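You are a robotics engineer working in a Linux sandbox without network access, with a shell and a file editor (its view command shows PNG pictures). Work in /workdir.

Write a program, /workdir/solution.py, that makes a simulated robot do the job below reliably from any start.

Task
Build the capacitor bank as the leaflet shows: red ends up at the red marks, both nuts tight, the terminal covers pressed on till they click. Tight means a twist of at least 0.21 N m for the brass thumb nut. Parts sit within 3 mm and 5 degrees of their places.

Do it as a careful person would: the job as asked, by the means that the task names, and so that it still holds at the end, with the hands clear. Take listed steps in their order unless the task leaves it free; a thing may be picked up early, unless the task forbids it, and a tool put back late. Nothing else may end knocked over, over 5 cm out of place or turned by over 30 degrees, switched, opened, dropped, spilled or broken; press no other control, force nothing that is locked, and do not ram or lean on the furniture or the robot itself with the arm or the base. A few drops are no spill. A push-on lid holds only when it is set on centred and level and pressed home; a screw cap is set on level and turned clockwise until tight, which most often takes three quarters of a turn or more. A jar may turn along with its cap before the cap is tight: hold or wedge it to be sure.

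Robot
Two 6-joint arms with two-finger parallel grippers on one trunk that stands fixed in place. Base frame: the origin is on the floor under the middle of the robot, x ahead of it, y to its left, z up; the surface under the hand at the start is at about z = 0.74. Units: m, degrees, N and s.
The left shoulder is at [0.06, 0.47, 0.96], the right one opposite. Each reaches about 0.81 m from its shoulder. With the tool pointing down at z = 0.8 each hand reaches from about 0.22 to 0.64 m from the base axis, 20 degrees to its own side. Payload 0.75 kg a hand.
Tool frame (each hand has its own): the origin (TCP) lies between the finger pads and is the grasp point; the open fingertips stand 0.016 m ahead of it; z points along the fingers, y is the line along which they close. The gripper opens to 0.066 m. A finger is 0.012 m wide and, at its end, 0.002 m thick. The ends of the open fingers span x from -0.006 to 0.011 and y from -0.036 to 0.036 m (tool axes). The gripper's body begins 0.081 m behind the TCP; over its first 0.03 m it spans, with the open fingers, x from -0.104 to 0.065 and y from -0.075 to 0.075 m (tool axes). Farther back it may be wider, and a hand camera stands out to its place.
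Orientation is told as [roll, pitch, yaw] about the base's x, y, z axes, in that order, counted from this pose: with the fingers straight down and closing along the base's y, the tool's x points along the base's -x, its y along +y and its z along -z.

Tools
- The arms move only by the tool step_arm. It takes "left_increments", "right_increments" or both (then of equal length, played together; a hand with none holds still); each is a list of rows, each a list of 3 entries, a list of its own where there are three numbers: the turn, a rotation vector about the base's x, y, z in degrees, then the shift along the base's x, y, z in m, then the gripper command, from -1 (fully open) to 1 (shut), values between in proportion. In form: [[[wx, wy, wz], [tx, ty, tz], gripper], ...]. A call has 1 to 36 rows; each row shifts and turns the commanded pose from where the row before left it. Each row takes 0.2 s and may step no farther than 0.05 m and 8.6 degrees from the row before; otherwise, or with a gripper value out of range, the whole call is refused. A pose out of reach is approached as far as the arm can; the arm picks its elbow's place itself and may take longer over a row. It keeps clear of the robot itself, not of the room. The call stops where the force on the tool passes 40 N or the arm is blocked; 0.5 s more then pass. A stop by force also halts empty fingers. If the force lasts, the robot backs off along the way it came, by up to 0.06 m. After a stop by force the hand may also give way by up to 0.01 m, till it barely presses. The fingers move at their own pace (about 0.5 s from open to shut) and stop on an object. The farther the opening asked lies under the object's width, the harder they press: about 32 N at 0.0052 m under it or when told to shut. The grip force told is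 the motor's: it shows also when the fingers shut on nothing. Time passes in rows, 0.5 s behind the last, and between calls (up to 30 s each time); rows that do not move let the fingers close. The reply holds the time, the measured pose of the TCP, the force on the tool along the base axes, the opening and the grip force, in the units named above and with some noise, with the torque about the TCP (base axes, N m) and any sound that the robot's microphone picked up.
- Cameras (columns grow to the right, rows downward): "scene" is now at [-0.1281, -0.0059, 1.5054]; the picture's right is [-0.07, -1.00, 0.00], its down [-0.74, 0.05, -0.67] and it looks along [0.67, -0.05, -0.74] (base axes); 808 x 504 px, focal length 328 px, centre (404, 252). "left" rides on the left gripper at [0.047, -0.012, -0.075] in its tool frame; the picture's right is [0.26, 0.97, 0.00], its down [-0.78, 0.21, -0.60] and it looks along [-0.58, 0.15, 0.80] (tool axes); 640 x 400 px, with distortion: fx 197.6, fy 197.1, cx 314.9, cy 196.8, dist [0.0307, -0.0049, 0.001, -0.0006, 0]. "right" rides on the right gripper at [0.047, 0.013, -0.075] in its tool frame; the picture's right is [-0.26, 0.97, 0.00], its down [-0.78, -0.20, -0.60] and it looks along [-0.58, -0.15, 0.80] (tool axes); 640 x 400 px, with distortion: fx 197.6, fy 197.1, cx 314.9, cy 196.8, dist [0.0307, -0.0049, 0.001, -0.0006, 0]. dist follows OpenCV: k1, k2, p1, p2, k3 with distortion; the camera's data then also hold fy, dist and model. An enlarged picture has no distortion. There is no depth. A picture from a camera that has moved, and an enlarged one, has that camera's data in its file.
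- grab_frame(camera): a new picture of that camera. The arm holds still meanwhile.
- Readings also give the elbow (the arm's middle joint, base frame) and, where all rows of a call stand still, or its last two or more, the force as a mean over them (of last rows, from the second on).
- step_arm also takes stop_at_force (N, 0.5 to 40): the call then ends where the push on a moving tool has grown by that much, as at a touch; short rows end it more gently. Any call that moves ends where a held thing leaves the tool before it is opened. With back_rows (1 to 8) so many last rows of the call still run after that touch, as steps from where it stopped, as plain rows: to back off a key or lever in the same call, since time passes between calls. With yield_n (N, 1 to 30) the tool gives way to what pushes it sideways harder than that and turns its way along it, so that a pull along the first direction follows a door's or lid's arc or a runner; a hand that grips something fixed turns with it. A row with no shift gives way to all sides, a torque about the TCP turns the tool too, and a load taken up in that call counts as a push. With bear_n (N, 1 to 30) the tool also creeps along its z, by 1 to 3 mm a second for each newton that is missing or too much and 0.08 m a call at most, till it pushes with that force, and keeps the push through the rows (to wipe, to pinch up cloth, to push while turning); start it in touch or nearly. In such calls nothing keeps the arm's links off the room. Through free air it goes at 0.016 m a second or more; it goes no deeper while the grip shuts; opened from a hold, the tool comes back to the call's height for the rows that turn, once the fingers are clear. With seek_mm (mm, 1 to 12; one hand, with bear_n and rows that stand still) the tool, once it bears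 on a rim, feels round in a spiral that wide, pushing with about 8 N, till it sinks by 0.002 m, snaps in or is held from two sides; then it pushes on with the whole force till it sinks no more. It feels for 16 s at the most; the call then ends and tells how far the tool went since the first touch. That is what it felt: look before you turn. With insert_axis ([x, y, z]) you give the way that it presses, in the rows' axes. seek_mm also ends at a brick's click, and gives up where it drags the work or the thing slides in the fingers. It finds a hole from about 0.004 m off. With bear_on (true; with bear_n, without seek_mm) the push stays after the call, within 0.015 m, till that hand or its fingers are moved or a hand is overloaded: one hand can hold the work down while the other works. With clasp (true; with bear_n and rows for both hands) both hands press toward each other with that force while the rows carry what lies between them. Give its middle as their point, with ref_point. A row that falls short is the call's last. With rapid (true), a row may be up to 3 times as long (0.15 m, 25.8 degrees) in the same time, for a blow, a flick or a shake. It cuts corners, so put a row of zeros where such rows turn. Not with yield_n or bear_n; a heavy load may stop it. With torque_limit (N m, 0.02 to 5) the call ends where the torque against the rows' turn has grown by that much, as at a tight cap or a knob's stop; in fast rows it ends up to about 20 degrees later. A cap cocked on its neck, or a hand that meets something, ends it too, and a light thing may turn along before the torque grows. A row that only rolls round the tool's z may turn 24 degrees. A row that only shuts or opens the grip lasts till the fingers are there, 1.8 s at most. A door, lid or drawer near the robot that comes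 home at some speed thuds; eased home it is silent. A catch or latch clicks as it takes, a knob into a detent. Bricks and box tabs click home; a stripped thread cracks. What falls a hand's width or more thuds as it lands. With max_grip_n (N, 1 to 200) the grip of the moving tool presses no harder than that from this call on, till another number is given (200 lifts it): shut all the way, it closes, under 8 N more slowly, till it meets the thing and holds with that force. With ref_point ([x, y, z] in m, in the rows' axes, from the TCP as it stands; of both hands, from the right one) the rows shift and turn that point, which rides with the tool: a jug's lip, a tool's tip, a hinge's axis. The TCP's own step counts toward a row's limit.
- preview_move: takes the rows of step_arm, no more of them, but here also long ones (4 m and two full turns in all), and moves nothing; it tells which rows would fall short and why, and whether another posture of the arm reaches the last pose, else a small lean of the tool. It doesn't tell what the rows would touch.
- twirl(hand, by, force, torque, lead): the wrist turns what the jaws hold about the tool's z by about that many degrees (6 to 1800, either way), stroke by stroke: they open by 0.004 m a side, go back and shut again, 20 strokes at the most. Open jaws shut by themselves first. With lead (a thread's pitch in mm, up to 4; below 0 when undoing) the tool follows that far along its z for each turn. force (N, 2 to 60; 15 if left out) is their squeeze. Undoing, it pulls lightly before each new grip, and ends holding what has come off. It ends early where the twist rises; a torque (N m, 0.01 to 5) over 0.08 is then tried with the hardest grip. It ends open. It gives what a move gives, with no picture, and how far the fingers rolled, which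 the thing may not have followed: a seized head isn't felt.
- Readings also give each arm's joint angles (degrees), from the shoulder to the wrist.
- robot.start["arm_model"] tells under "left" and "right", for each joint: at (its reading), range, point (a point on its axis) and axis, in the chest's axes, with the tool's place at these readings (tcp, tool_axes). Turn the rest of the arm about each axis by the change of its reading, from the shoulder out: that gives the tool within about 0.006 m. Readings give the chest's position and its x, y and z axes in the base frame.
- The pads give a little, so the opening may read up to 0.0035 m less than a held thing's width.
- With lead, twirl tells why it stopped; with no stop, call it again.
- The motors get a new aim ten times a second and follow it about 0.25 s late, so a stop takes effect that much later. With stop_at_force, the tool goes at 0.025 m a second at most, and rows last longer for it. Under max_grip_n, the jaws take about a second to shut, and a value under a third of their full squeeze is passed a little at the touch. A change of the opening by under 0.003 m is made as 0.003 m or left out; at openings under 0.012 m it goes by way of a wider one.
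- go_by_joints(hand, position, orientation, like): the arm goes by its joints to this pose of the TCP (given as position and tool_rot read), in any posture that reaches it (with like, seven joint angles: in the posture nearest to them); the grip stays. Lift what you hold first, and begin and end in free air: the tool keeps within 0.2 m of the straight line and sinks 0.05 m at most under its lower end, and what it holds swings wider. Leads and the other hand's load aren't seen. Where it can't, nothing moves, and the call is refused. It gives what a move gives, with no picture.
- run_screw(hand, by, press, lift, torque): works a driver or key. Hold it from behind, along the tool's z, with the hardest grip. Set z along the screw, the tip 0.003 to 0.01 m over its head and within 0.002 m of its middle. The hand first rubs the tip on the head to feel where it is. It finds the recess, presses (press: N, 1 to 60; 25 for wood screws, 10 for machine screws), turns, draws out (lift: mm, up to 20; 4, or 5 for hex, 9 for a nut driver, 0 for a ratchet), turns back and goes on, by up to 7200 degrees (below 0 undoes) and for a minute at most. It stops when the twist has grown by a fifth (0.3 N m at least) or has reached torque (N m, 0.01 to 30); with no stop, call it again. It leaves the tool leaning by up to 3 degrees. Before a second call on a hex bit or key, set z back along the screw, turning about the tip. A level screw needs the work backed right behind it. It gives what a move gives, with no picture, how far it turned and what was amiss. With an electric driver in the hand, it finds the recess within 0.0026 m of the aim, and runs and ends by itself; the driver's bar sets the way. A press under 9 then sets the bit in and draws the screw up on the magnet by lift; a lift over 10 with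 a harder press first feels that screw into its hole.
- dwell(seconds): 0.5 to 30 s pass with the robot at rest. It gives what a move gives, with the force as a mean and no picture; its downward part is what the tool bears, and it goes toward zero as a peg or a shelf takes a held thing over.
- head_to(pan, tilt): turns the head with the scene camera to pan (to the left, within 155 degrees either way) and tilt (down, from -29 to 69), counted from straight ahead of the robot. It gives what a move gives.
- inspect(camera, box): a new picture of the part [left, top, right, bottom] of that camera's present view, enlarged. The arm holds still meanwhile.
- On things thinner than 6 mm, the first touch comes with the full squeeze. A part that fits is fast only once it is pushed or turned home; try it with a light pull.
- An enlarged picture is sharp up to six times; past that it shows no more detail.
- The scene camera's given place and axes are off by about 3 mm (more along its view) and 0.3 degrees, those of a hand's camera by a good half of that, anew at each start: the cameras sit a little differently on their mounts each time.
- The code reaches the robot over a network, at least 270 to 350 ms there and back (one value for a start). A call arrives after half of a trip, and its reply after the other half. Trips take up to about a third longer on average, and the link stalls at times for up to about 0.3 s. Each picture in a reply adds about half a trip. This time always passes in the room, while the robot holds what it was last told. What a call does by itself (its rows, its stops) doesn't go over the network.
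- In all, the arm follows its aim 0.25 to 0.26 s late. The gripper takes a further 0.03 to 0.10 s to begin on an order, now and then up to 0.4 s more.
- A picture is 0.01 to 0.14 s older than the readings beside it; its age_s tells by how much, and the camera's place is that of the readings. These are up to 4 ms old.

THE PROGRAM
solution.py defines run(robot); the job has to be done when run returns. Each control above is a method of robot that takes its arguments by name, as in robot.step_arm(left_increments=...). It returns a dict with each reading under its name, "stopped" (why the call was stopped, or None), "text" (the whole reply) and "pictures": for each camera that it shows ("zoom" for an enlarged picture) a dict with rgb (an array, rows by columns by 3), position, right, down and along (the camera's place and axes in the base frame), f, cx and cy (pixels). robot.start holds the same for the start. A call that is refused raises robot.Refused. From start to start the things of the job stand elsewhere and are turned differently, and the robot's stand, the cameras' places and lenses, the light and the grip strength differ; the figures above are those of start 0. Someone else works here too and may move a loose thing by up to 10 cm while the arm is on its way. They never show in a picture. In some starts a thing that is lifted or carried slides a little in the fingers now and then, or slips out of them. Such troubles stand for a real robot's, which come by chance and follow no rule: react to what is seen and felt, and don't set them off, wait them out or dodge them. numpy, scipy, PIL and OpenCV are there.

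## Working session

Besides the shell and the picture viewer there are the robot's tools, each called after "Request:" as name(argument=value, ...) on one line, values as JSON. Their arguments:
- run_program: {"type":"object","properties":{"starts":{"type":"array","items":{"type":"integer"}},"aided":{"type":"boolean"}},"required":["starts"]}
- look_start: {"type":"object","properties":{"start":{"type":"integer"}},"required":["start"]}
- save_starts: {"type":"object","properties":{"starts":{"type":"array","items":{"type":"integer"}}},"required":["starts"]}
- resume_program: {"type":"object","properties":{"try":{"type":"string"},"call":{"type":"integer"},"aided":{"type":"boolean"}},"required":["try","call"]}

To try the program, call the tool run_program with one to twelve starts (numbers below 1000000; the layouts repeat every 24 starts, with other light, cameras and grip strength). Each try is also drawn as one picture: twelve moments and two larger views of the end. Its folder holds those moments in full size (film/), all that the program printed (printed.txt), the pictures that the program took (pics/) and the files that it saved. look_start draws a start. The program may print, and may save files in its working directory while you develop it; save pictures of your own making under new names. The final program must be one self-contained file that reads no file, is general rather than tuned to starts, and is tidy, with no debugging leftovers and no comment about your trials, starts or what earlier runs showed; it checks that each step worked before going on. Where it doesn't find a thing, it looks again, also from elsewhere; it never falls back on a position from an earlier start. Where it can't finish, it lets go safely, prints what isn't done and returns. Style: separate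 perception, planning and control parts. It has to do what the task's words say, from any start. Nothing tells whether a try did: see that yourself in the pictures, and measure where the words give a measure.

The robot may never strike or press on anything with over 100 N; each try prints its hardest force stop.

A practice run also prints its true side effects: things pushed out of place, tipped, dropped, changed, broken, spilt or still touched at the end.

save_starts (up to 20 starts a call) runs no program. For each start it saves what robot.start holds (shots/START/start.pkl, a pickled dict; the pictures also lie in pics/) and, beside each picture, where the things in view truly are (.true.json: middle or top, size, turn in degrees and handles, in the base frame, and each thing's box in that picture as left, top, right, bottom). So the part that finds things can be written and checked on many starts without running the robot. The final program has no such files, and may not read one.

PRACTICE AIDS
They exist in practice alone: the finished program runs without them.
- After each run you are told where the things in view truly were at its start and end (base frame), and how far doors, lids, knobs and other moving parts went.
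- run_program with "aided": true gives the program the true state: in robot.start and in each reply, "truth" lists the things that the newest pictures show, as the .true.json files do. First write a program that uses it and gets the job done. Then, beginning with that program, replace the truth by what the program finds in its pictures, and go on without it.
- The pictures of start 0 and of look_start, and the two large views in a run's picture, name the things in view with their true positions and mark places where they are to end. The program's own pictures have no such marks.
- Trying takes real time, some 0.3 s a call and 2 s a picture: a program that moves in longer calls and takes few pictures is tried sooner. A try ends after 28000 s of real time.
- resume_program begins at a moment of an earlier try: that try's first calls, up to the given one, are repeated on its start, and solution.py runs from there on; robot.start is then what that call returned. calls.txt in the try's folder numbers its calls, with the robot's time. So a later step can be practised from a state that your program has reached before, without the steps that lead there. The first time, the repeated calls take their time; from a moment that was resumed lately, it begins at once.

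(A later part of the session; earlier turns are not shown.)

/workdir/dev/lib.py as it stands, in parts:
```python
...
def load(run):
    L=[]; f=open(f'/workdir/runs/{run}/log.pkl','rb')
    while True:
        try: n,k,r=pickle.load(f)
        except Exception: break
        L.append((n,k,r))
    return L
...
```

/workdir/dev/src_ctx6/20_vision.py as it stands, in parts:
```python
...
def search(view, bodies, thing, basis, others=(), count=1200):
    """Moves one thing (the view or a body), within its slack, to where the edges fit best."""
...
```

```bash
cd /workdir/dev; cat nt; ls ../runs | tail -3; cat ../runs/033_start1/notes.txt | grep -v -E "bearings|sight|straddle|slid" | cut -c1-230 | head -130
```

```text
#!/bin/bash
# nt RUN [from-pattern] : compact notes
sed -n "/${2:-=====}/,\$p" /workdir/runs/$1/notes.txt | sed 's/  */ /g; s/\[ /[/g; s/ \]/]/g; s/-0\.\([] ]\)/0\1/g; s/\.\([] ]\)/\1/g; s/ sd \[.*//' | cut -c1-170
031_start1
032_start1
033_start1
[1069] [{'name': 'capacitor cell', 'centre': [0.469, -0.053, 0.799], 'size': [0.046, 0.046, 0.089], 'yaw': 149.0, 'tilt': 180, 'foot_top_z': [0.754, 0.843]}, {'name': 'capacitor cell', 'centre': [0.47, 0.001, 0.799], 'size': [0.04
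[1075] HEIGHT nut 2 2.09
[1083] gripped left 0.0264 [{'name': 'clamp bar', 'centre': [0.469, -0.13, 0.849], 'size': [0.396, 0.034, 0.01], 'yaw': -91.0, 'tilt': 0, 'foot_top_z': [0.844, 0.855]}, {'name': 'brass thumb nut', 'centre': [0.466, -0.314, 0.86], 
[1086] tw -90 -90.4 0.04 0.0 [-0.2   0.01  0.27] 26.4 [{'name': 'clamp bar', 'centre': [0.469, -0.13, 0.849], 'size': [0.396, 0.034, 0.01], 'yaw': -91.0, 'tilt': 0, 'foot_top_z': [0.844, 0.855]}, {'name': 'brass thumb nut', 'centr
[1089] tw -50 -50.1 0.09 0.09 [-0.2   0.12  0.46] 26.4 [{'name': 'clamp bar', 'centre': [0.469, -0.13, 0.849], 'size': [0.396, 0.034, 0.01], 'yaw': -91.0, 'tilt': 0, 'foot_top_z': [0.844, 0.854]}, {'name': 'brass thumb nut', 'cent
[1092] tw -10 -10.2 0.09 0.1 [-0.09  0.22  0.57] 26.1 [{'name': 'clamp bar', 'centre': [0.469, -0.13, 0.849], 'size': [0.396, 0.034, 0.01], 'yaw': -91.0, 'tilt': 0, 'foot_top_z': [0.844, 0.854]}, {'name': 'brass thumb nut', 'centr
[1095] tw 30 29.5 0.07 0.06 [0.01 0.32 0.65] 26.4 [{'name': 'clamp bar', 'centre': [0.469, -0.13, 0.849], 'size': [0.396, 0.034, 0.01], 'yaw': -91.0, 'tilt': 0, 'foot_top_z': [0.844, 0.854]}, {'name': 'brass thumb nut', 'centre': 
[1098] tw 70 69.3 0.22 0.16 [-0.09  0.22  0.85] 26.4 [{'name': 'clamp bar', 'centre': [0.469, -0.13, 0.849], 'size': [0.396, 0.034, 0.01], 'yaw': -91.0, 'tilt': 0, 'foot_top_z': [0.844, 0.854]}, {'name': 'brass thumb nut', 'centre
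[1098] rolled 26.4 [ 0.4  1.1  2.3 -0.5 -0.3  0.2] [-17.3  17.6  -2.3] [-0.4  -0.15  0.14]
[1101] HEIGHT nut 2 1.42
[1102] left [{'name': 'clamp bar', 'centre': [0.469, -0.13, 0.849], 'size': [0.396, 0.034, 0.01], 'yaw': -91.0, 'tilt': 0, 'foot_top_z': [0.844, 0.854]}, {'name': 'brass thumb nut', 'centre': [0.466, -0.314, 0.86], 'size': [0.028,
[1104] HEIGHT nut 2 1.38
[1112] gripped left 0.0273 [{'name': 'clamp bar', 'centre': [0.469, -0.13, 0.849], 'size': [0.396, 0.034, 0.01], 'yaw': -91.0, 'tilt': 0, 'foot_top_z': [0.844, 0.854]}, {'name': 'brass thumb nut', 'centre': [0.466, -0.314, 0.86], 
[1115] tw -92 -92.5 0.22 0.22 [-0.1   0.01 -0.02] 27.3 [{'name': 'clamp bar', 'centre': [0.469, -0.13, 0.849], 'size': [0.396, 0.034, 0.01], 'yaw': -91.0, 'tilt': 0, 'foot_top_z': [0.844, 0.854]}, {'name': 'brass thumb nut', 'cent
[1118] tw -84 -84.7 0.17 0.1 [-0.21  0.2  -0.09] 27.3 [{'name': 'clamp bar', 'centre': [0.469, -0.13, 0.849], 'size': [0.396, 0.034, 0.01], 'yaw': -91.0, 'tilt': 0, 'foot_top_z': [0.844, 0.854]}, {'name': 'brass thumb nut', 'centr
[1121] tw -76 -76.7 0.28 0.23 [-0.3   0.31  0.1 ] 27.3 [{'name': 'clamp bar', 'centre': [0.469, -0.13, 0.849], 'size': [0.396, 0.034, 0.01], 'yaw': -91.0, 'tilt': 0, 'foot_top_z': [0.844, 0.854]}, {'name': 'brass thumb nut', 'cent
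[1124] tw -68 -68.7 0.24 0.15 [-0.3   0.42 -0.04] 27.0 [{'name': 'clamp bar', 'centre': [0.469, -0.13, 0.849], 'size': [0.396, 0.034, 0.01], 'yaw': -91.0, 'tilt': 0, 'foot_top_z': [0.844, 0.854]}, {'name': 'brass thumb nut', 'cent
[1127] tw -60 -60.9 0.25 0.19 [-0.3   0.51 -0.01] 27.0 [{'name': 'clamp bar', 'centre': [0.469, -0.13, 0.849], 'size': [0.396, 0.034, 0.01], 'yaw': -91.0, 'tilt': 0, 'foot_top_z': [0.844, 0.854]}, {'name': 'brass thumb nut', 'cent
[1130] tw -52 -52.8 0.28 0.21 [-0.2   0.63  0.06] 27.0 [{'name': 'clamp bar', 'centre': [0.469, -0.13, 0.849], 'size': [0.396, 0.034, 0.01], 'yaw': -91.0, 'tilt': 0, 'foot_top_z': [0.844, 0.854]}, {'name': 'brass thumb nut', 'cent
[1133] tw -44 -44.7 0.3 0.23 [-0.09  0.81  0.1 ] 27.0 [{'name': 'clamp bar', 'centre': [0.469, -0.13, 0.849], 'size': [0.396, 0.034, 0.01], 'yaw': -91.0, 'tilt': 0, 'foot_top_z': [0.844, 0.854]}, {'name': 'brass thumb nut', 'centr
[1136] tw -36 -36.2 0.1 0.03 [-0.18  1.02  0.29] 26.7 [{'name': 'clamp bar', 'centre': [0.469, -0.13, 0.849], 'size': [0.396, 0.034, 0.01], 'yaw': -91.0, 'tilt': 0, 'foot_top_z': [0.844, 0.854]}, {'name': 'brass thumb nut', 'centr
[1139] tw -28 -28.9 0.25 0.18 [0.01 0.91 0.19] 26.1 [{'name': 'clamp bar', 'centre': [0.469, -0.13, 0.849], 'size': [0.396, 0.034, 0.01], 'yaw': -91.0, 'tilt': 0, 'foot_top_z': [0.844, 0.854]}, {'name': 'brass thumb nut', 'centre'
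[1142] tw -20 -21.1 0.28 0.23 [0.   1.02 0.09] 26.1 [{'name': 'clamp bar', 'centre': [0.469, -0.13, 0.849], 'size': [0.396, 0.034, 0.01], 'yaw': -91.0, 'tilt': 0, 'foot_top_z': [0.844, 0.854]}, {'name': 'brass thumb nut', 'centre'
[1145] tw -12 -13.0 0.3 0.22 [0.11 1.02 0.19] 26.4 [{'name': 'clamp bar', 'centre': [0.469, -0.13, 0.849], 'size': [0.396, 0.034, 0.01], 'yaw': -91.0, 'tilt': 0, 'foot_top_z': [0.844, 0.854]}, {'name': 'brass thumb nut', 'centre':
[1148] tw -4 -5.3 0.41 0.37 [0.11 1.11 0.31] 26.4 [{'name': 'clamp bar', 'centre': [0.469, -0.13, 0.849], 'size': [0.396, 0.034, 0.01], 'yaw': -91.0, 'tilt': 0, 'foot_top_z': [0.844, 0.854]}, {'name': 'brass thumb nut', 'centre': 
[1151] tw 4 2.8 0.38 0.27 [0.11 1.21 0.3 ] 26.4 [{'name': 'clamp bar', 'centre': [0.469, -0.13, 0.849], 'size': [0.396, 0.034, 0.01], 'yaw': -91.0, 'tilt': 0, 'foot_top_z': [0.844, 0.854]}, {'name': 'brass thumb nut', 'centre': [0
[1154] tw 12 10.9 0.4 0.32 [0.21 1.33 0.18] 26.4 [{'name': 'clamp bar', 'centre': [0.469, -0.13, 0.849], 'size': [0.396, 0.034, 0.01], 'yaw': -91.0, 'tilt': 0, 'foot_top_z': [0.844, 0.854]}, {'name': 'brass thumb nut', 'centre': [
[1157] tw 20 18.6 0.47 0.36 [0.21 1.52 0.1 ] 26.4 [{'name': 'clamp bar', 'centre': [0.469, -0.13, 0.849], 'size': [0.396, 0.034, 0.01], 'yaw': -91.0, 'tilt': 0, 'foot_top_z': [0.844, 0.854]}, {'name': 'brass thumb nut', 'centre': 
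[1160] tw 28 26.9 0.38 0.31 [ 0.31  1.84 -0.13] 26.7 [{'name': 'clamp bar', 'centre': [0.469, -0.13, 0.849], 'size': [0.396, 0.034, 0.01], 'yaw': -91.0, 'tilt': 0, 'foot_top_z': [0.844, 0.854]}, {'name': 'brass thumb nut', 'centre
[1163] tw 36 34.8 0.34 0.34 [ 0.34  3.14 -0.21] 27.0 [{'name': 'clamp bar', 'centre': [0.469, -0.13, 0.849], 'size': [0.396, 0.034, 0.01], 'yaw': -91.0, 'tilt': 0, 'foot_top_z': [0.844, 0.854]}, {'name': 'brass thumb nut', 'centre
[1166] tw 44 43.1 0.3 0.27 [ 1.08  4.85 -0.17] 26.1 [{'name': 'clamp bar', 'centre': [0.469, -0.13, 0.849], 'size': [0.396, 0.034, 0.01], 'yaw': -91.0, 'tilt': 0, 'foot_top_z': [0.844, 0.854]}, {'name': 'brass thumb nut', 'centre'
[1166] rolled 26.1 [0.8 4.6 1.2 1.2 0.5 0.2] [-9.5 11.1  0.2] [-0.21  0.    0.26]
[1169] HEIGHT nut 2 1.34
[1170] left [{'name': 'clamp bar', 'centre': [0.469, -0.13, 0.849], 'size': [0.396, 0.034, 0.01], 'yaw': -91.0, 'tilt': 0, 'foot_top_z': [0.844, 0.854]}, {'name': 'brass thumb nut', 'centre': [0.466, -0.314, 0.86], 'size': [0.028,
[1172] HEIGHT nut 2 1.2
[1180] gripped left 0.027 [{'name': 'clamp bar', 'centre': [0.469, -0.13, 0.849], 'size': [0.396, 0.034, 0.01], 'yaw': -91.0, 'tilt': 0, 'foot_top_z': [0.844, 0.854]}, {'name': 'brass thumb nut', 'centre': [0.466, -0.315, 0.86], '
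[1183] tw -24 -25.0 0.28 0.23 [-0.    0.    0.09] 27.0 [{'name': 'clamp bar', 'centre': [0.469, -0.13, 0.849], 'size': [0.396, 0.034, 0.01], 'yaw': -91.0, 'tilt': 0, 'foot_top_z': [0.844, 0.854]}, {'name': 'brass thumb nut', 'cent
[1186] tw -18 -18.7 0.15 0.14 [ 0.19 -0.1  -0.01] 27.0 [{'name': 'clamp bar', 'centre': [0.469, -0.13, 0.849], 'size': [0.396, 0.034, 0.01], 'yaw': -91.0, 'tilt': 0, 'foot_top_z': [0.844, 0.854]}, {'name': 'brass thumb nut', 'cent
[1189] tw -12 -12.6 0.1 0.05 [ 0.48 -0.41  0.21] 26.4 [{'name': 'clamp bar', 'centre': [0.469, -0.13, 0.849], 'size': [0.396, 0.034, 0.01], 'yaw': -91.0, 'tilt': 0, 'foot_top_z': [0.844, 0.854]}, {'name': 'brass thumb nut', 'centr
[1192] tw -6 -7.2 0.3 0.25 [ 0.86 -0.82  0.11] 26.4 [{'name': 'clamp bar', 'centre': [0.469, -0.13, 0.849], 'size': [0.396, 0.034, 0.01], 'yaw': -91.0, 'tilt': 0, 'foot_top_z': [0.844, 0.854]}, {'name': 'brass thumb nut', 'centre'
[1195] tw 0 -1.3 0.43 0.33 [ 0.56 -0.6   0.17] 26.4 [{'name': 'clamp bar', 'centre': [0.469, -0.13, 0.849], 'size': [0.396, 0.034, 0.01], 'yaw': -91.0, 'tilt': 0, 'foot_top_z': [0.844, 0.854]}, {'name': 'brass thumb nut', 'centre'
[1198] tw 6 4.8 0.36 0.26 [ 0.37 -0.59  0.15] 27.0 [{'name': 'clamp bar', 'centre': [0.469, -0.13, 0.849], 'size': [0.396, 0.034, 0.01], 'yaw': -91.0, 'tilt': 0, 'foot_top_z': [0.844, 0.854]}, {'name': 'brass thumb nut', 'centre':
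[1201] tw 12 11.0 0.31 0.27 [ 0.27 -0.49  0.15] 27.0 [{'name': 'clamp bar', 'centre': [0.469, -0.13, 0.849], 'size': [0.396, 0.034, 0.01], 'yaw': -91.0, 'tilt': 0, 'foot_top_z': [0.844, 0.854]}, {'name': 'brass thumb nut', 'centre
[1204] tw 18 17.5 0.13 0.13 [ 0.08 -0.29  0.17] 26.7 [{'name': 'clamp bar', 'centre': [0.469, -0.13, 0.849], 'size': [0.396, 0.034, 0.01], 'yaw': -91.0, 'tilt': 0, 'foot_top_z': [0.844, 0.854]}, {'name': 'brass thumb nut', 'centre
[1207] tw 24 23.4 0.18 0.09 [ 0.07 -0.39  0.16] 26.4 [{'name': 'clamp bar', 'centre': [0.469, -0.13, 0.849], 'size': [0.396, 0.034, 0.01], 'yaw': -91.0, 'tilt': 0, 'foot_top_z': [0.844, 0.854]}, {'name': 'brass thumb nut', 'centre
[1210] tw 30 28.8 0.45 0.34 [-0.21  0.24  0.22] 26.4 [{'name': 'clamp bar', 'centre': [0.469, -0.13, 0.849], 'size': [0.396, 0.034, 0.01], 'yaw': -91.0, 'tilt': 0, 'foot_top_z': [0.844, 0.854]}, {'name': 'brass thumb nut', 'centre
[1210] rolled 26.4 [0.6 0.9 0.8 0.3 0.4 0.1] [-14.   14.6  -0.5] [-0.31 -0.24  0.34]
[1213] HEIGHT nut 2 1.31
[1214] left [{'name': 'clamp bar', 'centre': [0.469, -0.13, 0.849], 'size': [0.396, 0.034, 0.01], 'yaw': -91.0, 'tilt': 0, 'foot_top_z': [0.844, 0.854]}, {'name': 'brass thumb nut', 'centre': [0.466, -0.315, 0.86], 'size': [0.028,
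[1214] rolled 26.1 [ 0.   0.7  0.4 -0.  -0.1  0.1] [0.1 1.1 0.2] [-0.04  0.1  -0.07]
[1217] HEIGHT nut 1 0.57
[1221] HEIGHT nut 1 0.54
[1224] gripped right 0.0261 [{'name': 'clamp bar', 'centre': [0.469, -0.13, 0.849], 'size': [0.396, 0.034, 0.01], 'yaw': -91.0, 'tilt': 0, 'foot_top_z': [0.844, 0.854]}, {'name': 'brass thumb nut', 'centre': [0.466, -0.315, 0.86],
[1227] tw -26 -26.9 0.21 0.21 [-0.02  0.02  0.08] 26.1 [{'name': 'clamp bar', 'centre': [0.469, -0.13, 0.849], 'size': [0.396, 0.034, 0.01], 'yaw': -91.0, 'tilt': 0, 'foot_top_z': [0.844, 0.854]}, {'name': 'brass thumb nut', 'cent
[1230] tw -22 -23.4 0.49 0.38 [-0.01 -0.09  0.09] 26.1 [{'name': 'clamp bar', 'centre': [0.469, -0.13, 0.849], 'size': [0.396, 0.034, 0.01], 'yaw': -91.0, 'tilt': 0, 'foot_top_z': [0.844, 0.854]}, {'name': 'brass thumb nut', 'cent
[1233] tw -18 -19.1 0.35 0.28 [-0.11 -0.09  0.19] 26.4 [{'name': 'clamp bar', 'centre': [0.469, -0.13, 0.849], 'size': [0.396, 0.034, 0.01], 'yaw': -91.0, 'tilt': 0, 'foot_top_z': [0.844, 0.854]}, {'name': 'brass thumb nut', 'cent
[1236] tw -14 -15.4 0.37 0.34 [-0.11 -0.19  0.09] 26.4 [{'name': 'clamp bar', 'centre': [0.469, -0.13, 0.849], 'size': [0.396, 0.034, 0.01], 'yaw': -91.0, 'tilt': 0, 'foot_top_z': [0.844, 0.854]}, {'name': 'brass thumb nut', 'cent
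[1239] tw -10 -12.0 0.51 0.42 [-0.11 -0.09  0.1 ] 26.4 [{'name': 'clamp bar', 'centre': [0.469, -0.13, 0.849], 'size': [0.396, 0.034, 0.01], 'yaw': -91.0, 'tilt': 0, 'foot_top_z': [0.844, 0.854]}, {'name': 'brass thumb nut', 'cent
[1242] tw -6 -8.0 0.54 0.43 [-0.22 -0.19  0.19] 26.4 [{'name': 'clamp bar', 'centre': [0.469, -0.13, 0.849], 'size': [0.396, 0.034, 0.01], 'yaw': -91.0, 'tilt': 0, 'foot_top_z': [0.844, 0.854]}, {'name': 'brass thumb nut', 'centre
[1245] tw -2 -3.8 0.42 0.48 [-0.21 -0.19  0.1 ] 26.4 [{'name': 'clamp bar', 'centre': [0.469, -0.13, 0.849], 'size': [0.396, 0.034, 0.01], 'yaw': -91.0, 'tilt': 0, 'foot_top_z': [0.844, 0.854]}, {'name': 'brass thumb nut', 'centre
[1248] tw 2 0.3 0.5 0.42 [-0.71 -0.69  0.08] 26.4 [{'name': 'clamp bar', 'centre': [0.469, -0.13, 0.849], 'size': [0.396, 0.034, 0.01], 'yaw': -91.0, 'tilt': 0, 'foot_top_z': [0.844, 0.854]}, {'name': 'brass thumb nut', 'centre': 
[1251] tw 6 4.4 0.54 0.42 [-0.9  -0.69 -0.01] 26.4 [{'name': 'clamp bar', 'centre': [0.469, -0.13, 0.849], 'size': [0.396, 0.034, 0.01], 'yaw': -91.0, 'tilt': 0, 'foot_top_z': [0.844, 0.854]}, {'name': 'brass thumb nut', 'centre':
[1254] tw 10 8.1 0.48 0.4 [-1.11 -0.79 -0.01] 26.4 [{'name': 'clamp bar', 'centre': [0.469, -0.13, 0.849], 'size': [0.396, 0.034, 0.01], 'yaw': -91.0, 'tilt': 0, 'foot_top_z': [0.844, 0.854]}, {'name': 'brass thumb nut', 'centre':
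[1257] tw 14 12.8 0.39 0.32 [-1.83 -0.56  0.17] 26.7 [{'name': 'clamp bar', 'centre': [0.469, -0.13, 0.849], 'size': [0.396, 0.034, 0.01], 'yaw': -91.0, 'tilt': 0, 'foot_top_z': [0.844, 0.854]}, {'name': 'brass thumb nut', 'centre
[1260] tw 18 16.9 0.29 0.24 [-2.71 -0.35 -0.13] 26.4 [{'name': 'clamp bar', 'centre': [0.469, -0.13, 0.849], 'size': [0.396, 0.034, 0.01], 'yaw': -91.0, 'tilt': 0, 'foot_top_z': [0.844, 0.854]}, {'name': 'brass thumb nut', 'centre
[1263] tw 22 20.8 0.33 0.29 [-3.51  0.16 -0.03] 26.1 [{'name': 'clamp bar', 'centre': [0.469, -0.13, 0.849], 'size': [0.396, 0.034, 0.01], 'yaw': -91.0, 'tilt': 0, 'foot_top_z': [0.844, 0.854]}, {'name': 'brass thumb nut', 'centre
[1266] tw 26 24.8 0.44 0.33 [-4.23  0.38  0.06] 25.8 [{'name': 'clamp bar', 'centre': [0.469, -0.13, 0.849], 'size': [0.396, 0.034, 0.01], 'yaw': -91.0, 'tilt': 0, 'foot_top_z': [0.844, 0.854]}, {'name': 'brass thumb nut', 'centre
[1266] rolled 25.8 [-3.9  0.7  1.4 -0.3  0.4  0.3] [-1.3  1.   4.5] [-0.3   0.58  0.33]
[1269] HEIGHT nut 1 1.16
[1270] left [{'name': 'clamp bar', 'centre': [0.469, -0.13, 0.849], 'size': [0.396, 0.034, 0.01], 'yaw': -91.0, 'tilt': 0, 'foot_top_z': [0.844, 0.854]}, {'name': 'brass thumb nut', 'centre': [0.466, -0.315, 0.86], 'size': [0.028,
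[1272] HEIGHT nut 1 1.38
[1275] gripped right 0.0261 [{'name': 'clamp bar', 'centre': [0.469, -0.13, 0.849], 'size': [0.396, 0.034, 0.01], 'yaw': -91.0, 'tilt': 0, 'foot_top_z': [0.844, 0.854]}, {'name': 'brass thumb nut', 'centre': [0.466, -0.315, 0.86],
[1278] tw 64 63.0 0.31 0.29 [-0.   -0.1  -0.11] 26.1 [{'name': 'clamp bar', 'centre': [0.469, -0.13, 0.849], 'size': [0.396, 0.034, 0.01], 'yaw': -91.0, 'tilt': 0, 'foot_top_z': [0.844, 0.854]}, {'name': 'brass thumb nut', 'centre
[1281] tw 68 66.3 0.5 0.44 [ 0.01 -0.01  0.  ] 26.4 [{'name': 'clamp bar', 'centre': [0.469, -0.13, 0.849], 'size': [0.396, 0.034, 0.01], 'yaw': -91.0, 'tilt': 0, 'foot_top_z': [0.844, 0.854]}, {'name': 'brass thumb nut', 'centre'
[1284] tw 72 70.9 0.33 0.27 [-0.1  0.5  0.2] 26.7 [{'name': 'clamp bar', 'centre': [0.469, -0.13, 0.849], 'size': [0.396, 0.034, 0.01], 'yaw': -91.0, 'tilt': 0, 'foot_top_z': [0.844, 0.854]}, {'name': 'brass thumb nut', 'centre': 
[1287] tw 76 75.0 0.38 0.32 [-0.81  1.12  0.21] 26.7 [{'name': 'clamp bar', 'centre': [0.469, -0.13, 0.849], 'size': [0.396, 0.034, 0.01], 'yaw': -91.0, 'tilt': 0, 'foot_top_z': [0.844, 0.854]}, {'name': 'brass thumb nut', 'centre
[1290] tw 80 79.5 0.13 0.17 [-0.91  2.34 -0.19] 26.4 [{'name': 'clamp bar', 'centre': [0.469, -0.13, 0.849], 'size': [0.396, 0.034, 0.01], 'yaw': -91.0, 'tilt': 0, 'foot_top_z': [0.844, 0.854]}, {'name': 'brass thumb nut', 'centre
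[1293] tw 84 83.3 0.21 0.21 [-0.89  3.43  0.14] 26.1 [{'name': 'clamp bar', 'centre': [0.469, -0.13, 0.849], 'size': [0.396, 0.034, 0.01], 'yaw': -91.0, 'tilt': 0, 'foot_top_z': [0.844, 0.854]}, {'name': 'brass thumb nut', 'centre
[1296] tw 88 87.2 0.33 0.19 [-1.19  3.94  0.06] 25.8 [{'name': 'clamp bar', 'centre': [0.469, -0.13, 0.849], 'size': [0.396, 0.034, 0.01], 'yaw': -91.0, 'tilt': 0, 'foot_top_z': [0.844, 0.854]}, {'name': 'brass thumb nut', 'centre
[1296] rolled 25.8 [-1.9  4.6  2.5  0.4 -0.3  0.4] [3.4 5.6 2.1] [-0.2   0.56  0.19]
[1299] HEIGHT nut 1 1.3
[1300] left [{'name': 'clamp bar', 'centre': [0.469, -0.13, 0.849], 'size': [0.396, 0.034, 0.01], 'yaw': -91.0, 'tilt': 0, 'foot_top_z': [0.844, 0.854]}, {'name': 'brass thumb nut', 'centre': [0.466, -0.315, 0.86], 'size': [0.028,
[1300] rolled 26.4 [ 0.9 -0.5  1.2  0.4  0.2 -0. ] [ 1.5 -0.3 -0.6] [-0.04 -0.06  0.11]
[1303] HEIGHT nut 2 1.31
```

```bash
cd /workdir/dev; python3 - <<'P'
import re
out=[]
for l in open('../runs/033_start1/notes.txt'):
    if re.search(r'\] (tw|gripped|left) ',l):
        tr=eval(l[l.index("[{"):])
        n={('L' if t['centre'][1]>-0.1 else 'R'):(int(t['yaw']),t['foot_top_z']) for t in tr if 'nut' in t['name']}
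        w=l.split()
        side='L' if int(w[0][1:-1])<1216 else 'R'
        out.append(f"{w[2] if w[1]=='tw' else chr(10)+w[1]}:{w[4] if w[1]=='tw' else ''}:{n.get(side,[None])[0]}" + ('' if w[1]=='tw' else str(n.get(side,[0,0])[1])))
print(' '.join(out))
P
```

```text
gripped::38[0.855, 0.868] -90:0.04:-1 -50:0.09:-42 -10:0.09:-81 30:0.07:-119 70:0.22:-159 
left::-159[0.854, 0.867] 
gripped::-159[0.854, 0.867] -92:0.22:-167 -84:0.17:-175 -76:0.28:178 -68:0.24:170 -60:0.25:162 -52:0.28:155 -44:0.3:149 -36:0.1:149 -28:0.25:149 -20:0.28:142 -12:0.3:135 -4:0.41:128 4:0.38:121 12:0.4:114 20:0.47:107 28:0.38:100 36:0.34:98 44:0.3:98 
left::98[0.854, 0.867] 
gripped::98[0.854, 0.867] -24:0.28:98 -18:0.15:98 -12:0.1:98 -6:0.3:97 0:0.43:95 6:0.36:95 12:0.31:95 18:0.13:95 24:0.18:95 30:0.45:94 
left::94[0.854, 0.867] 
gripped::-117[0.854, 0.867] -26:0.21:-117 -22:0.49:-119 -18:0.35:-123 -14:0.37:-126 -10:0.51:-130 -6:0.54:-133 -2:0.42:-137 2:0.5:-138 6:0.54:-142 10:0.48:-144 14:0.39:-145 18:0.29:-145 22:0.33:-145 26:0.44:-145 
left::-145[0.854, 0.867] 
gripped::-145[0.854, 0.867] 64:0.31:-146 68:0.5:-146 72:0.33:-147 76:0.38:-147 80:0.13:-147 84:0.21:-147 88:0.33:-147 
left::-147[0.854, 0.867]
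```

```bash
cd /workdir/dev; cat src/15_parts.py src/25_finder.py; python3 - <<'P'
import pickle
f=open('../runs/032_start1/log.pkl','rb')
while True:
    try: n,k,r=pickle.load(f)
    except EOFError: break
    if 'heard' in r.get('text',''): print({a:b for a,b in r.items() if not a.startswith(('left','right','chest'))})
P
```

```text
# The holder's frame: origin on its floor, y along the row of cells toward the red end, z up.
SLOTS = [130 - 52 * k for k in range(6)]
POSTS = (184, -184)
POST_TOP = 118


def holder_shape():
    shape = Shape().add_plate(37.2, 204.3, 5, -14, 0, DARK, step=8, crease=NONE, foot=NONE)
    for side in (-1, 1):
        for y in POSTS:
            shape.add_paint(rectangle(25 * side, y, 8.2, 16.2), 0, RED if y > 0 else PALE)
        for y in SLOTS[0::2]:
            long, short = rectangle(33 * side, y, 1.4, 8.2, step=2), rectangle(33 * side, y, 4.5, 1.4, step=1.5)
            shape.add_paint(long[np.abs(long[:, 1] - y) > 2.5], 0, RED)
            shape.add_paint(short[np.abs(short[:, 0] - 33 * side) > 2.5], 0, RED)
        for y in SLOTS[1::2]:
            shape.add_paint(rectangle(33 * side, y, 1.4, 8.2, step=2), 0, PALE)
        shape.solids += [box((21 * side, 28 * side), (y - 11, y + 11), (0, 15)) for y in SLOTS]
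    for y in POSTS:
        shape.add_lathe([(9, 0, DARK), (9, 64, DARK), (4, 64, STEEL), (4, POST_TOP - 1.5, STEEL),
                         (3, POST_TOP, STEEL), (0, POST_TOP, NONE)], y)
    return shape


def cell_shape():
    """Origin in the middle, z toward the red end."""
    return Shape().add_lathe([
        (0, -44.5, STEEL), (4.8, -44.5, STEEL), (6, -43.3, STEEL), (6, -40, STEEL), (13, -40, STEEL), (13, -38, STEEL),
        (21, -38, STEEL), (23, -36, STEEL), (23, -26, BLUE), (23, 26, RED), (23, 36, RED), (21, 38, RED),
        (13, 38, STEEL), (13, 40, STEEL), (6, 40, STEEL), (6, 43.3, STEEL), (4.8, 44.5, STEEL), (0, 44.5, NONE)])


def terminal_shape(tint):
    return Shape().add_lathe([(0, 0, BRASS), (14, 0, BRASS), (14, 4.5, BRASS), (13.5, 5, BRASS), (9, 5, tint),
                              (9, 15.5, tint), (7.4, 17.5, tint), (4, 17.5, BRASS), (4, 31.5, BRASS),
                              (3, 33, BRASS), (0, 33, NONE)], step=2)


def cover_shape(tint):
    return Shape().add_lathe([(0, 0, tint), (10, 0, tint), (10, 17, tint), (8.75, 20.8, tint), (0, 20.8, NONE)], step=2)


def finger_shape(side):
    """One finger in the tool's frame, with the hand shut."""
    shape = Shape()
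    blade = [(6, 0, 18), (-6, 0, 18), (6, 2.5, 18), (-6, 2.5, 18), (18, 7, -36), (22, 19.5, -38), (-33, 10, -54),
             (-33, 26, -54), (20, 8, -59), (20, 26, -59)]
    knuckle = [(x, y, z) for x, z in [(18, -36), (24, -42), (26, -51), (23, -57), (0, -57)] for y in (8, 26)]
    root = itertools.product((-23, 21), (8, 26), (-57, -90))
    shape.solids = [Hull(np.array(list(corners)) * (1, side, 1), margin=1.0) for corners in (blade, knuckle, root)]
    return shape


def blocks(*solids):
    """A shape without edges: it only hides things and stands in the way."""
    shape = Shape()
    shape.solids = list(solids)
    return shape


POST_HOLES = [(0, y, 4.7) for y in POSTS]
SHAPES = {
    "holder": holder_shape(),
    "cell": cell_shape(),
    "link": Shape().add_plate(11.9, 39, 3, -2.5, 2.5, STEEL, [(0, 26, 6.8), (0, -26, 6.8)], crease=STEEL, foot=NONE),
    "spacer": Shape().add_plate(29, 198, 4, -3, 3, PALE, [(0, y, 23.7) for y in SLOTS] + POST_HOLES, 5, foot=NONE),
    "bar": Shape().add_plate(17, 198, 4, -5, 5, GREEN, [(0, 130, 10.5), (0, -130, 10.5)] + POST_HOLES, 5),
    "red terminal": terminal_shape(RED),
    "white terminal": terminal_shape(STEEL),
    "nut": Shape().add_lathe([(0, 0, NONE), (8, 0, NONE), (8, 4, NONE), (13.5, 4, BRASS), (13.5, 12.8, BRASS),
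                              (4.3, 12.8, STEEL), (0, 12.8, NONE)], step=2),
    "red cover": cover_shape(RED),
    "black cover": cover_shape(DARK),
}
FINGERS = {side: finger_shape(side) for side in (-1, 1)}
HAND = blocks(box((-104, 65), (-75, 75), (-111, -81)), box((-60, 45), (-40, 40), (-230, -111)),
              box((38, 65), (-25, 25), (-81, -64)))
LIMB = blocks(box((-32, 32), (-32, 32), (-25, 325)))
DECK = blocks(box((-400, 185), (-700, 700), (700, 835)))   # the robot's own, in the base frame
LEAFLET = blocks(Hull([(x, y, z) for x, z in [(211, -14), (355, 256), (355, -14)] for y in (-212, 212)]))   # from the holder
# ======================================================================================
# Perception: finding the parts on the table
# ======================================================================================

TABLE = 0.74
BENCH = np.array([[0.20, -0.66], [0.78, 0.40]])   # the corners of the stretch of table that is searched
COUNTS = {"holder": 1, "bar": 1, "spacer": 1, "cell": 6, "link": 5, "red terminal": 1, "white terminal": 1, "nut": 2,
          "red cover": 1, "black cover": 1}
ON_SIDE = turn(Y * np.pi / 2)
UPSIDE_DOWN = turn(X * np.pi)


def rest_poses(kind, fallen=False):
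    """The ways in which a part may lie over the base's origin: as it was laid out, or after a fall."""
    def ways(height, R=np.eye(3), yaws=(0,)):
        return [pose((0, 0, TABLE + height * MM), turn(Z * yaw * DEG) @ R) for yaw in yaws]

    if kind == "holder":
        return ways(14, yaws=[a + b for a in (0, 180) for b in range(-6, 7, 3)])
    if kind in ("spacer", "bar"):
        return ways(20, yaws=range(-90, 90, 3) if fallen else range(-9, 10, 3))
    if kind == "cell":
        return ways(52) + ways(52, UPSIDE_DOWN) + ways(23, ON_SIDE, range(0, 360, 18))
    if kind == "link":
        return ways(2.5 if fallen else 16.5, yaws=range(0, 180, 12))
    if not fallen:
        return ways(0)
    if kind == "nut":
        return ways(13, UPSIDE_DOWN) + ways(13.5, ON_SIDE, range(0, 360, 30))
    if kind.endswith("cover"):
        return ways(20.8, UPSIDE_DOWN) + ways(10, ON_SIDE, range(0, 360, 30))
    return ways(13, turn(Y * 108 * DEG), range(0, 360, 24))


def lying_slack(body, shift_mm, yaw_deg, height_mm=1.0, tilt_deg=0.3):
    """The slack of a thing that lies on something level."""
    return slack(np.array([shift_mm, shift_mm, height_mm]), np.array([tilt_deg, tilt_deg, yaw_deg]))


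def stitch(wide, tiles):
    """Joins enlarged pictures, given by their boxes, into one, with the brightness of the wide picture."""
    boxes = np.array(list(tiles))
    zoom = round(next(iter(tiles.values()))["f"] / wide["f"])
    left, top = boxes[:, :2].min(0)
    rgb = np.zeros((*(boxes[:, 2:].max(0) - (left, top))[::-1] * zoom, 3), np.float32)
    for (x0, y0, x1, y1), tile in tiles.items():
        model = wide["rgb"][y0:y1, x0:x1]
        small = cv2.resize(tile["rgb"], model.shape[1::-1], interpolation=cv2.INTER_AREA)
        fair = np.maximum(model, small).max(2) < 245
        gain = (model[fair].sum(0) + 1.0) / (small[fair].sum(0) + 1.0)
        rgb[(y0 - top) * zoom:(y1 - top) * zoom, (x0 - left) * zoom:(x1 - left) * zoom] = tile["rgb"] * gain
    return dict(wide, rgb=rgb, f=wide["f"] * zoom, cx=(wide["cx"] - left) * zoom, cy=(wide["cy"] - top) * zoom)


def white_of(view):
    """The colour in which a camera sees the pale table."""
    spots = np.stack(np.meshgrid(*np.linspace(*BENCH, 60).T, [TABLE]), -1).reshape(-1, 3)
    pixels = view.project(spots)
    colours = view.sample(pixels[view.inside(pixels)][None])[0]
    colours = colours[(colours.max(1) < 0.98) & (colours.min(1) > 0.55 * colours.max(1))]
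    white = np.median(colours[colours.sum(1) >= np.median(colours.sum(1))], 0) if len(colours) > 30 else np.ones(3)
    return white / white.max()


def overlap(a, b):
    """Whether two bodies take up the same room."""
    return size(a.p - b.p) < 18 * MM or any(one.shape.distance(carry(inverse(one.T), other.p + 3 * MM * Z)) < 0
                                            for one, other in ((a, b), (b, a)))


def level_grid(half, step):
    steps = np.arange(-half, half + step / 2, step)
    return np.stack(np.meshgrid(steps, steps, [0]), -1).reshape(-1, 3)


class Finder:
    """Searches a view for parts, by the distance of their edges from those in the picture."""

    PATCH, STEP, SHRINK = 0.15, 0.005, 2

    def __init__(self, view):
        self.view = view
        self.maps = edge_distances(view, ((0, 0), view.rgb.shape[1::-1]), np.arange(56), self.SHRINK)

    def misfit(self, points, keys, offsets, reach):
        """How far the edge points, at each offset, lie from like edges in the picture: 0 to 1 at reach."""
        view = self.view
        local = carry(inverse(view.camera), points).astype(np.float32) \
            + (offsets @ view.camera[:3, :3]).astype(np.float32)[:, None]
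        columns, rows = (((local[..., k] / local[..., 2] * view.focal[k] + view.centre[k] + 0.5) / self.SHRINK)
                         .astype(np.int32).clip(0, self.maps.shape[2 - k] - 1) for k in (0, 1))
        return np.minimum(self.maps[keys, rows, columns] / (reach * view.focal[0] / local[0, 0, 2]), 1).mean(1)

    def guesses(self, kind, rests, area, screens):
        """Poses that a kind of part may have within an area, the likeliest first."""
        dice, coarse, fine = np.random.default_rng(0), [], []
        offsets = level_grid(self.PATCH / 2, self.STEP)
        for x, y in itertools.product(*(np.arange(a, b, self.PATCH) + self.PATCH / 2 for a, b in area.T)):
            spots = offsets + (x, y, rests[0][2, 3] + 0.012)
            taken = self.view.hidden(spots, screens) | (spots[:, :2] > area[1]).any(1) \
                | ~self.view.inside(self.view.project(spots))
            for rest in rests:
                body = Body(SHAPES[kind], shifted(rest, (x, y, 0)))
                trace = Trace(self.view, [body])
                if len(trace.rows) < 12 or taken.all():
                    continue
                trace.keep(dice.choice(len(trace.rows), 64, p=trace.weight / trace.weight.sum()))
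                cost = self.misfit(trace.points, trace.keys, offsets, 1.4 * self.STEP) + taken
                for _ in range(6):
                    best = np.argmin(cost)
                    coarse.append((cost[best], shifted(body.T, offsets[best]), trace.points - body.p, trace.keys))
                    cost[np.abs(offsets - offsets[best]).max(1) < 0.015] = 1
        offsets = level_grid(self.STEP, self.STEP / 4)
        for _, T, spokes, keys in sorted(coarse, key=lambda item: item[0])[:400]:
            yaws = [turn(Z * k * min(0.002 / np.abs(spokes).max(), 0.06)) for k in range(-3, 4)]
            cost = np.array([self.misfit(T[:3, 3] + spokes @ R.T, keys, offsets, 0.5 * self.STEP) for R in yaws])
            yaw, best = np.unravel_index(np.argmin(cost), cost.shape)
            fine.append((cost.min(), shifted(turned(T, yaws[yaw], T[:3, 3]), offsets[best])))
        return [T for _, T in sorted(fine, key=lambda item: item[0])]

    def mark(self, body, others):
        """How well the picture bears a body out; a half-hidden one counts for less."""
        share, in_sight = Trace(self.view, [body], others).support()
        return share * np.interp(in_sight / (Trace(self.view, [body]).weight.sum() + 1e-6), (0, 0.4, 1), (0, 0.8, 1))

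    def find(self, kind, count, known, area=BENCH, fallen=False):
        """Up to count parts of a kind, other than the known bodies."""
        long = kind in ("holder", "spacer", "bar")
        tried, pool, sure = [], [], []
        for T in self.guesses(kind, rest_poses(kind, fallen), area, [b for b in known if not len(b.shape.edges)]):
            body = Body(SHAPES[kind], T, kind)
            if sum(size(T[:3, 3] - p) < 0.015 for p in tried) > 2 or any(overlap(body, b) for b in known + sure):
                continue
            tried.append(body.p)
            locate(self.view, [body], body, lying_slack(body, 3, 1.5 if long else 8), known + sure)
            if not any(overlap(body, b) for b in known):
                pool.append(body)
                if self.mark(body, known + sure) > {"cell": 0.68, "link": 0.8}.get(kind, 0.88 if long else 0.75) and not any(overlap(body, b) for b in sure):
                    sure.append(body)
            if len(sure) == count or len(tried) > 12 + 6 * count:
                break
        found = []
        while pool and len(found) < count:
            marks = [self.mark(body, known + found) for body in pool]
            note(kind, np.sort(marks)[::-1][:3], len(tried), pool[np.argmax(marks)].p)  #DEV
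            if max(marks) < (0.7 if kind == "link" else 0.55):
                break
            found.append(pool[np.argmax(marks)])
            pool = [body for body in pool if not overlap(body, found[-1])]
        return found
{'stopped': None, 'text': "t: 2027.8\nleft_position: [0.2306, 0.4922, 1.0788]\nleft_tool_rot: [-3.8, 1.0, 0.6]\nleft_force: [1.6, -0.1, -0.7]\nleft_ft_torque: [0.01, -0.01, -0.03]\nleft_grip_width: 0.0383\nleft_finger_force: 0.1\nleft_joint angles: [-11.5, -34.3, 0.0, 117.3, 3.6, 98.8, -10.3]\nleft_elbow: [-0.058, 0.4459, 1.2409]\nright_position: [0.4683, -0.2636, 0.877]\nright_tool_rot: [-1.4, 2.0, 31.4]\nright_force: [-1.4, -1.5, 24.9]\nright_ft_torque: [0.06, -0.17, -0.04]\nright_grip_width: 0.018\nright_finger_force: 27.3\nright_joint angles: [27.5, 27.2, 0.0, 86.9, -1.7, 67.8, -3.3]\nright_elbow: [0.229, -0.3822, 1.1989]\nright joints allow a turn about the tool's z of: [170.0, -170.0]\nchest position: [-0.0005, 0.0002, 0.9599]\nchest axes: [[1.0, 0.0, 0.0004], [0.0, 1.0, -0.0002], [-0.0004, 0.0002, 1.0]]\nhead pan, tilt: [0.0, 51.9]\nheard: snap", 't': 2027.8, 'head pan, tilt': [0.0, 51.9], 'heard': 'snap', 'pictures': {}, 'real': 9.991362810134888}
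```

```bash
cd /workdir/dev; cat src/00_head.py | sed -n 1,95p; sed -n 55,111p src/40_arm.py; cat exp7.py exp9.py
```

```text
"""Builds the capacitor bank of the leaflet with two arms.

The file has five parts: geometry, the shapes of the parts, perception, planning and control.
Lengths are in metres and angles in radians, except in the shape tables, which are in millimetres.
"""
import functools
import itertools

import cv2
import numpy as np
from scipy.spatial import ConvexHull
from scipy.spatial.transform import Rotation

cv2.setNumThreads(1)

# ======================================================================================
# Geometry
# ======================================================================================

MM = 1e-3
DEG = np.pi / 180
X, Y, Z = np.eye(3)


def unit(v):
    v = np.asarray(v, float)
    return v / np.maximum(np.linalg.norm(v, axis=-1, keepdims=True), 1e-12)


def size(v):
    return float(np.linalg.norm(v))


def turn(rotvec):
    return Rotation.from_rotvec(rotvec).as_matrix()


def rotvec(R):
    return Rotation.from_matrix(R).as_rotvec()


def swing(a, b):
    """The least rotation that takes direction a to direction b."""
    axis = np.cross(a, b)
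    if size(axis) < 1e-9:
        axis = np.cross(a, X if abs(unit(a)[0]) < 0.9 else Y) * 1e-9
    return turn(unit(axis) * np.arctan2(size(axis), np.dot(a, b)))


def angle(a, b):
    return float(np.arctan2(size(np.cross(a, b)), np.dot(a, b)))


def pose(p=(0, 0, 0), R=None):
    T = np.eye(4)
    T[:3, 3] = p
    if R is not None:
        T[:3, :3] = R
    return T


def inverse(T):
    return pose(-T[:3, :3].T @ T[:3, 3], T[:3, :3].T)


def carry(T, points):
    return np.asarray(points) @ T[:3, :3].T + T[:3, 3]


def shifted(T, shift):
    return pose(T[:3, 3] + shift, T[:3, :3])


def turned(T, R, pivot):
    return pose(pivot + R @ (T[:3, 3] - pivot), R @ T[:3, :3])


def nudged(T, twist):
    """T after a twist: a shift, then a rotation vector about T's origin, both in base axes."""
    return pose(T[:3, 3] + twist[:3], turn(twist[3:]) @ T[:3, :3])


def twist_between(A, B):
    return np.r_[B[:3, 3] - A[:3, 3], rotvec(B[:3, :3] @ A[:3, :3].T)]


def slack(shift_mm, turn_deg, axes=None):
    """How far a pose may be off, as columns of twists (one standard deviation each)."""
    spread = np.r_[np.ones(3) * shift_mm * MM, np.ones(3) * turn_deg * DEG]
    basis = np.kron(np.eye(2), np.eye(3) if axes is None else axes) * spread
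    return basis[:, spread > 0]


def covariance(basis):
    return basis @ basis.T
        """How far the joints are from their ends, from a straight elbow and from a straight wrist."""
        return min((q - self.LOW).min(), (self.HIGH - q).min(), q[2] - self.BENT - 12 * DEG, q[4] - 14 * DEG)


class Calibration:
    """What the pictures have taught about an arm: the errors of its joints, its camera's mount and its stand."""

    SPREAD = np.r_[np.array([1.0, 0.6, 0.7, 2.5, 1.8, 2.2]) * DEG, [1.7 * MM] * 3, [0.2 * DEG] * 3,
                   np.array([9, 7, 5]) * MM, [0.4 * DEG] * 3]
    DRIFT = np.r_[[0] * 3, [0.06 * DEG] * 3, [0] * 6, [0.4 * MM] * 3, [0] * 3]   # in 0.1 m of travel

    def __init__(self, chain, mount):
        self.chain, self.given_mount = chain, mount
        self.errors, self.doubt = np.zeros(18), np.diag(self.SPREAD ** 2)

    @property
    def stand(self):
        return shifted(turned(np.eye(4), turn(self.errors[15:]), self.chain.shoulder), self.errors[12:15])

    @property
    def mount(self):
        return pose(self.errors[6:9], turn(self.errors[9:12])) @ self.given_mount

    def pose(self, q):
        """Where the tool truly is at these joint readings."""
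        return self.stand @ self.chain.pose(q + self.errors[:6])

    def joints(self, T):
        return self.chain.joints(inverse(self.stand) @ T) - self.errors[:6]

    def rates(self, q):
        T, stand = self.pose(q), np.eye(6)
        stand[:3, 3:] = np.cross(np.eye(3), T[:3, 3] - self.chain.shoulder).T
        return np.hstack([self.chain.rates(q + self.errors[:6]), np.kron(np.eye(2), T[:3, :3]), stand])

    def slack(self, q):
        rates = self.rates(q)
        return np.linalg.cholesky(rates @ self.doubt @ rates.T + covariance(slack(0.4, 0.15)))

    def travel(self, distance):
        self.doubt += np.diag(self.DRIFT ** 2) * min(distance / 0.1, 1.5)

    def learn(self, q, camera, doubt):
        """Takes in a sighting: the camera's true pose at these readings, and the covariance of the tool's twist."""
        before = self.errors.copy()
        for _ in range(3):
            rates = self.rates(q)
            gain = self.doubt @ rates.T @ np.linalg.inv(rates @ self.doubt @ rates.T + doubt)
            miss = twist_between(self.pose(q), camera @ inverse(self.mount))
            self.errors = before + gain @ (miss + rates @ (self.errors - before))
        self.doubt = self.doubt - gain @ rates @ self.doubt

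    def learn_height(self, q, miss):
        """Takes in a touch: the tool stands higher by miss than was thought."""
        rate = self.rates(q)[2] - np.r_[[0] * 6, self.pose(q)[2, :3], [0] * 9]
        gain = self.doubt @ rate / (rate @ self.doubt @ rate + (0.25 * MM) ** 2)
        self.errors, self.doubt = self.errors + gain * miss, self.doubt - np.outer(gain, rate @ self.doubt)
def run(robot):
    global ROBOT; ROBOT=robot=Logged(robot)
    try: job(robot)
    except Exception: note(traceback.format_exc())
def job(robot):
    B=Worker(robot); rig=B.rig
    for arm in rig.arms.values(): B.park(arm)
    rig.call('head_to',pan=0,tilt=52)
    B.survey()
    B.calibrate(rig.left); B.park(rig.left); B.calibrate(rig.right)
    arm=rig.right; B.places=leaflet(); B.feel_floor(arm)
    for place in B.places[:3]:
        checkpoint(B,place.name)
        goal=B.holder.T@place.T
        (cost,tool),part=min(((plan_carry(arm,B.room(arm,[p]),p,goal,place.depth+0.02),p) for p in B.loose if p.kind==place.kind),key=lambda o:o[0][0])
        B.pick(arm,part,tool); B.put(arm,place)
    checkpoint(B,'end')
def job(robot):
    B=restore(STATE); rig=B.rig; arm=rig.right
    for b in B.seated:
        if not hasattr(b,'seat'): b.seat=b.T
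    for place in B.places[FIRST:LAST]:
        checkpoint(B,place.name)
        goal=B.holder.T@place.T
        if place.kind=='cell': B.fetch_cell(goal)
        else:
            (cost,tool),part=min(((plan_carry(arm,B.room(arm,[p]),p,goal,place.depth+0.02),p) for p in B.loose if p.kind==place.kind),key=lambda o:o[0][0])
            B.pick(arm,part,tool)
        checkpoint(B,place.name+' put')
        B.put(arm,place)
    checkpoint(B,'end')
```

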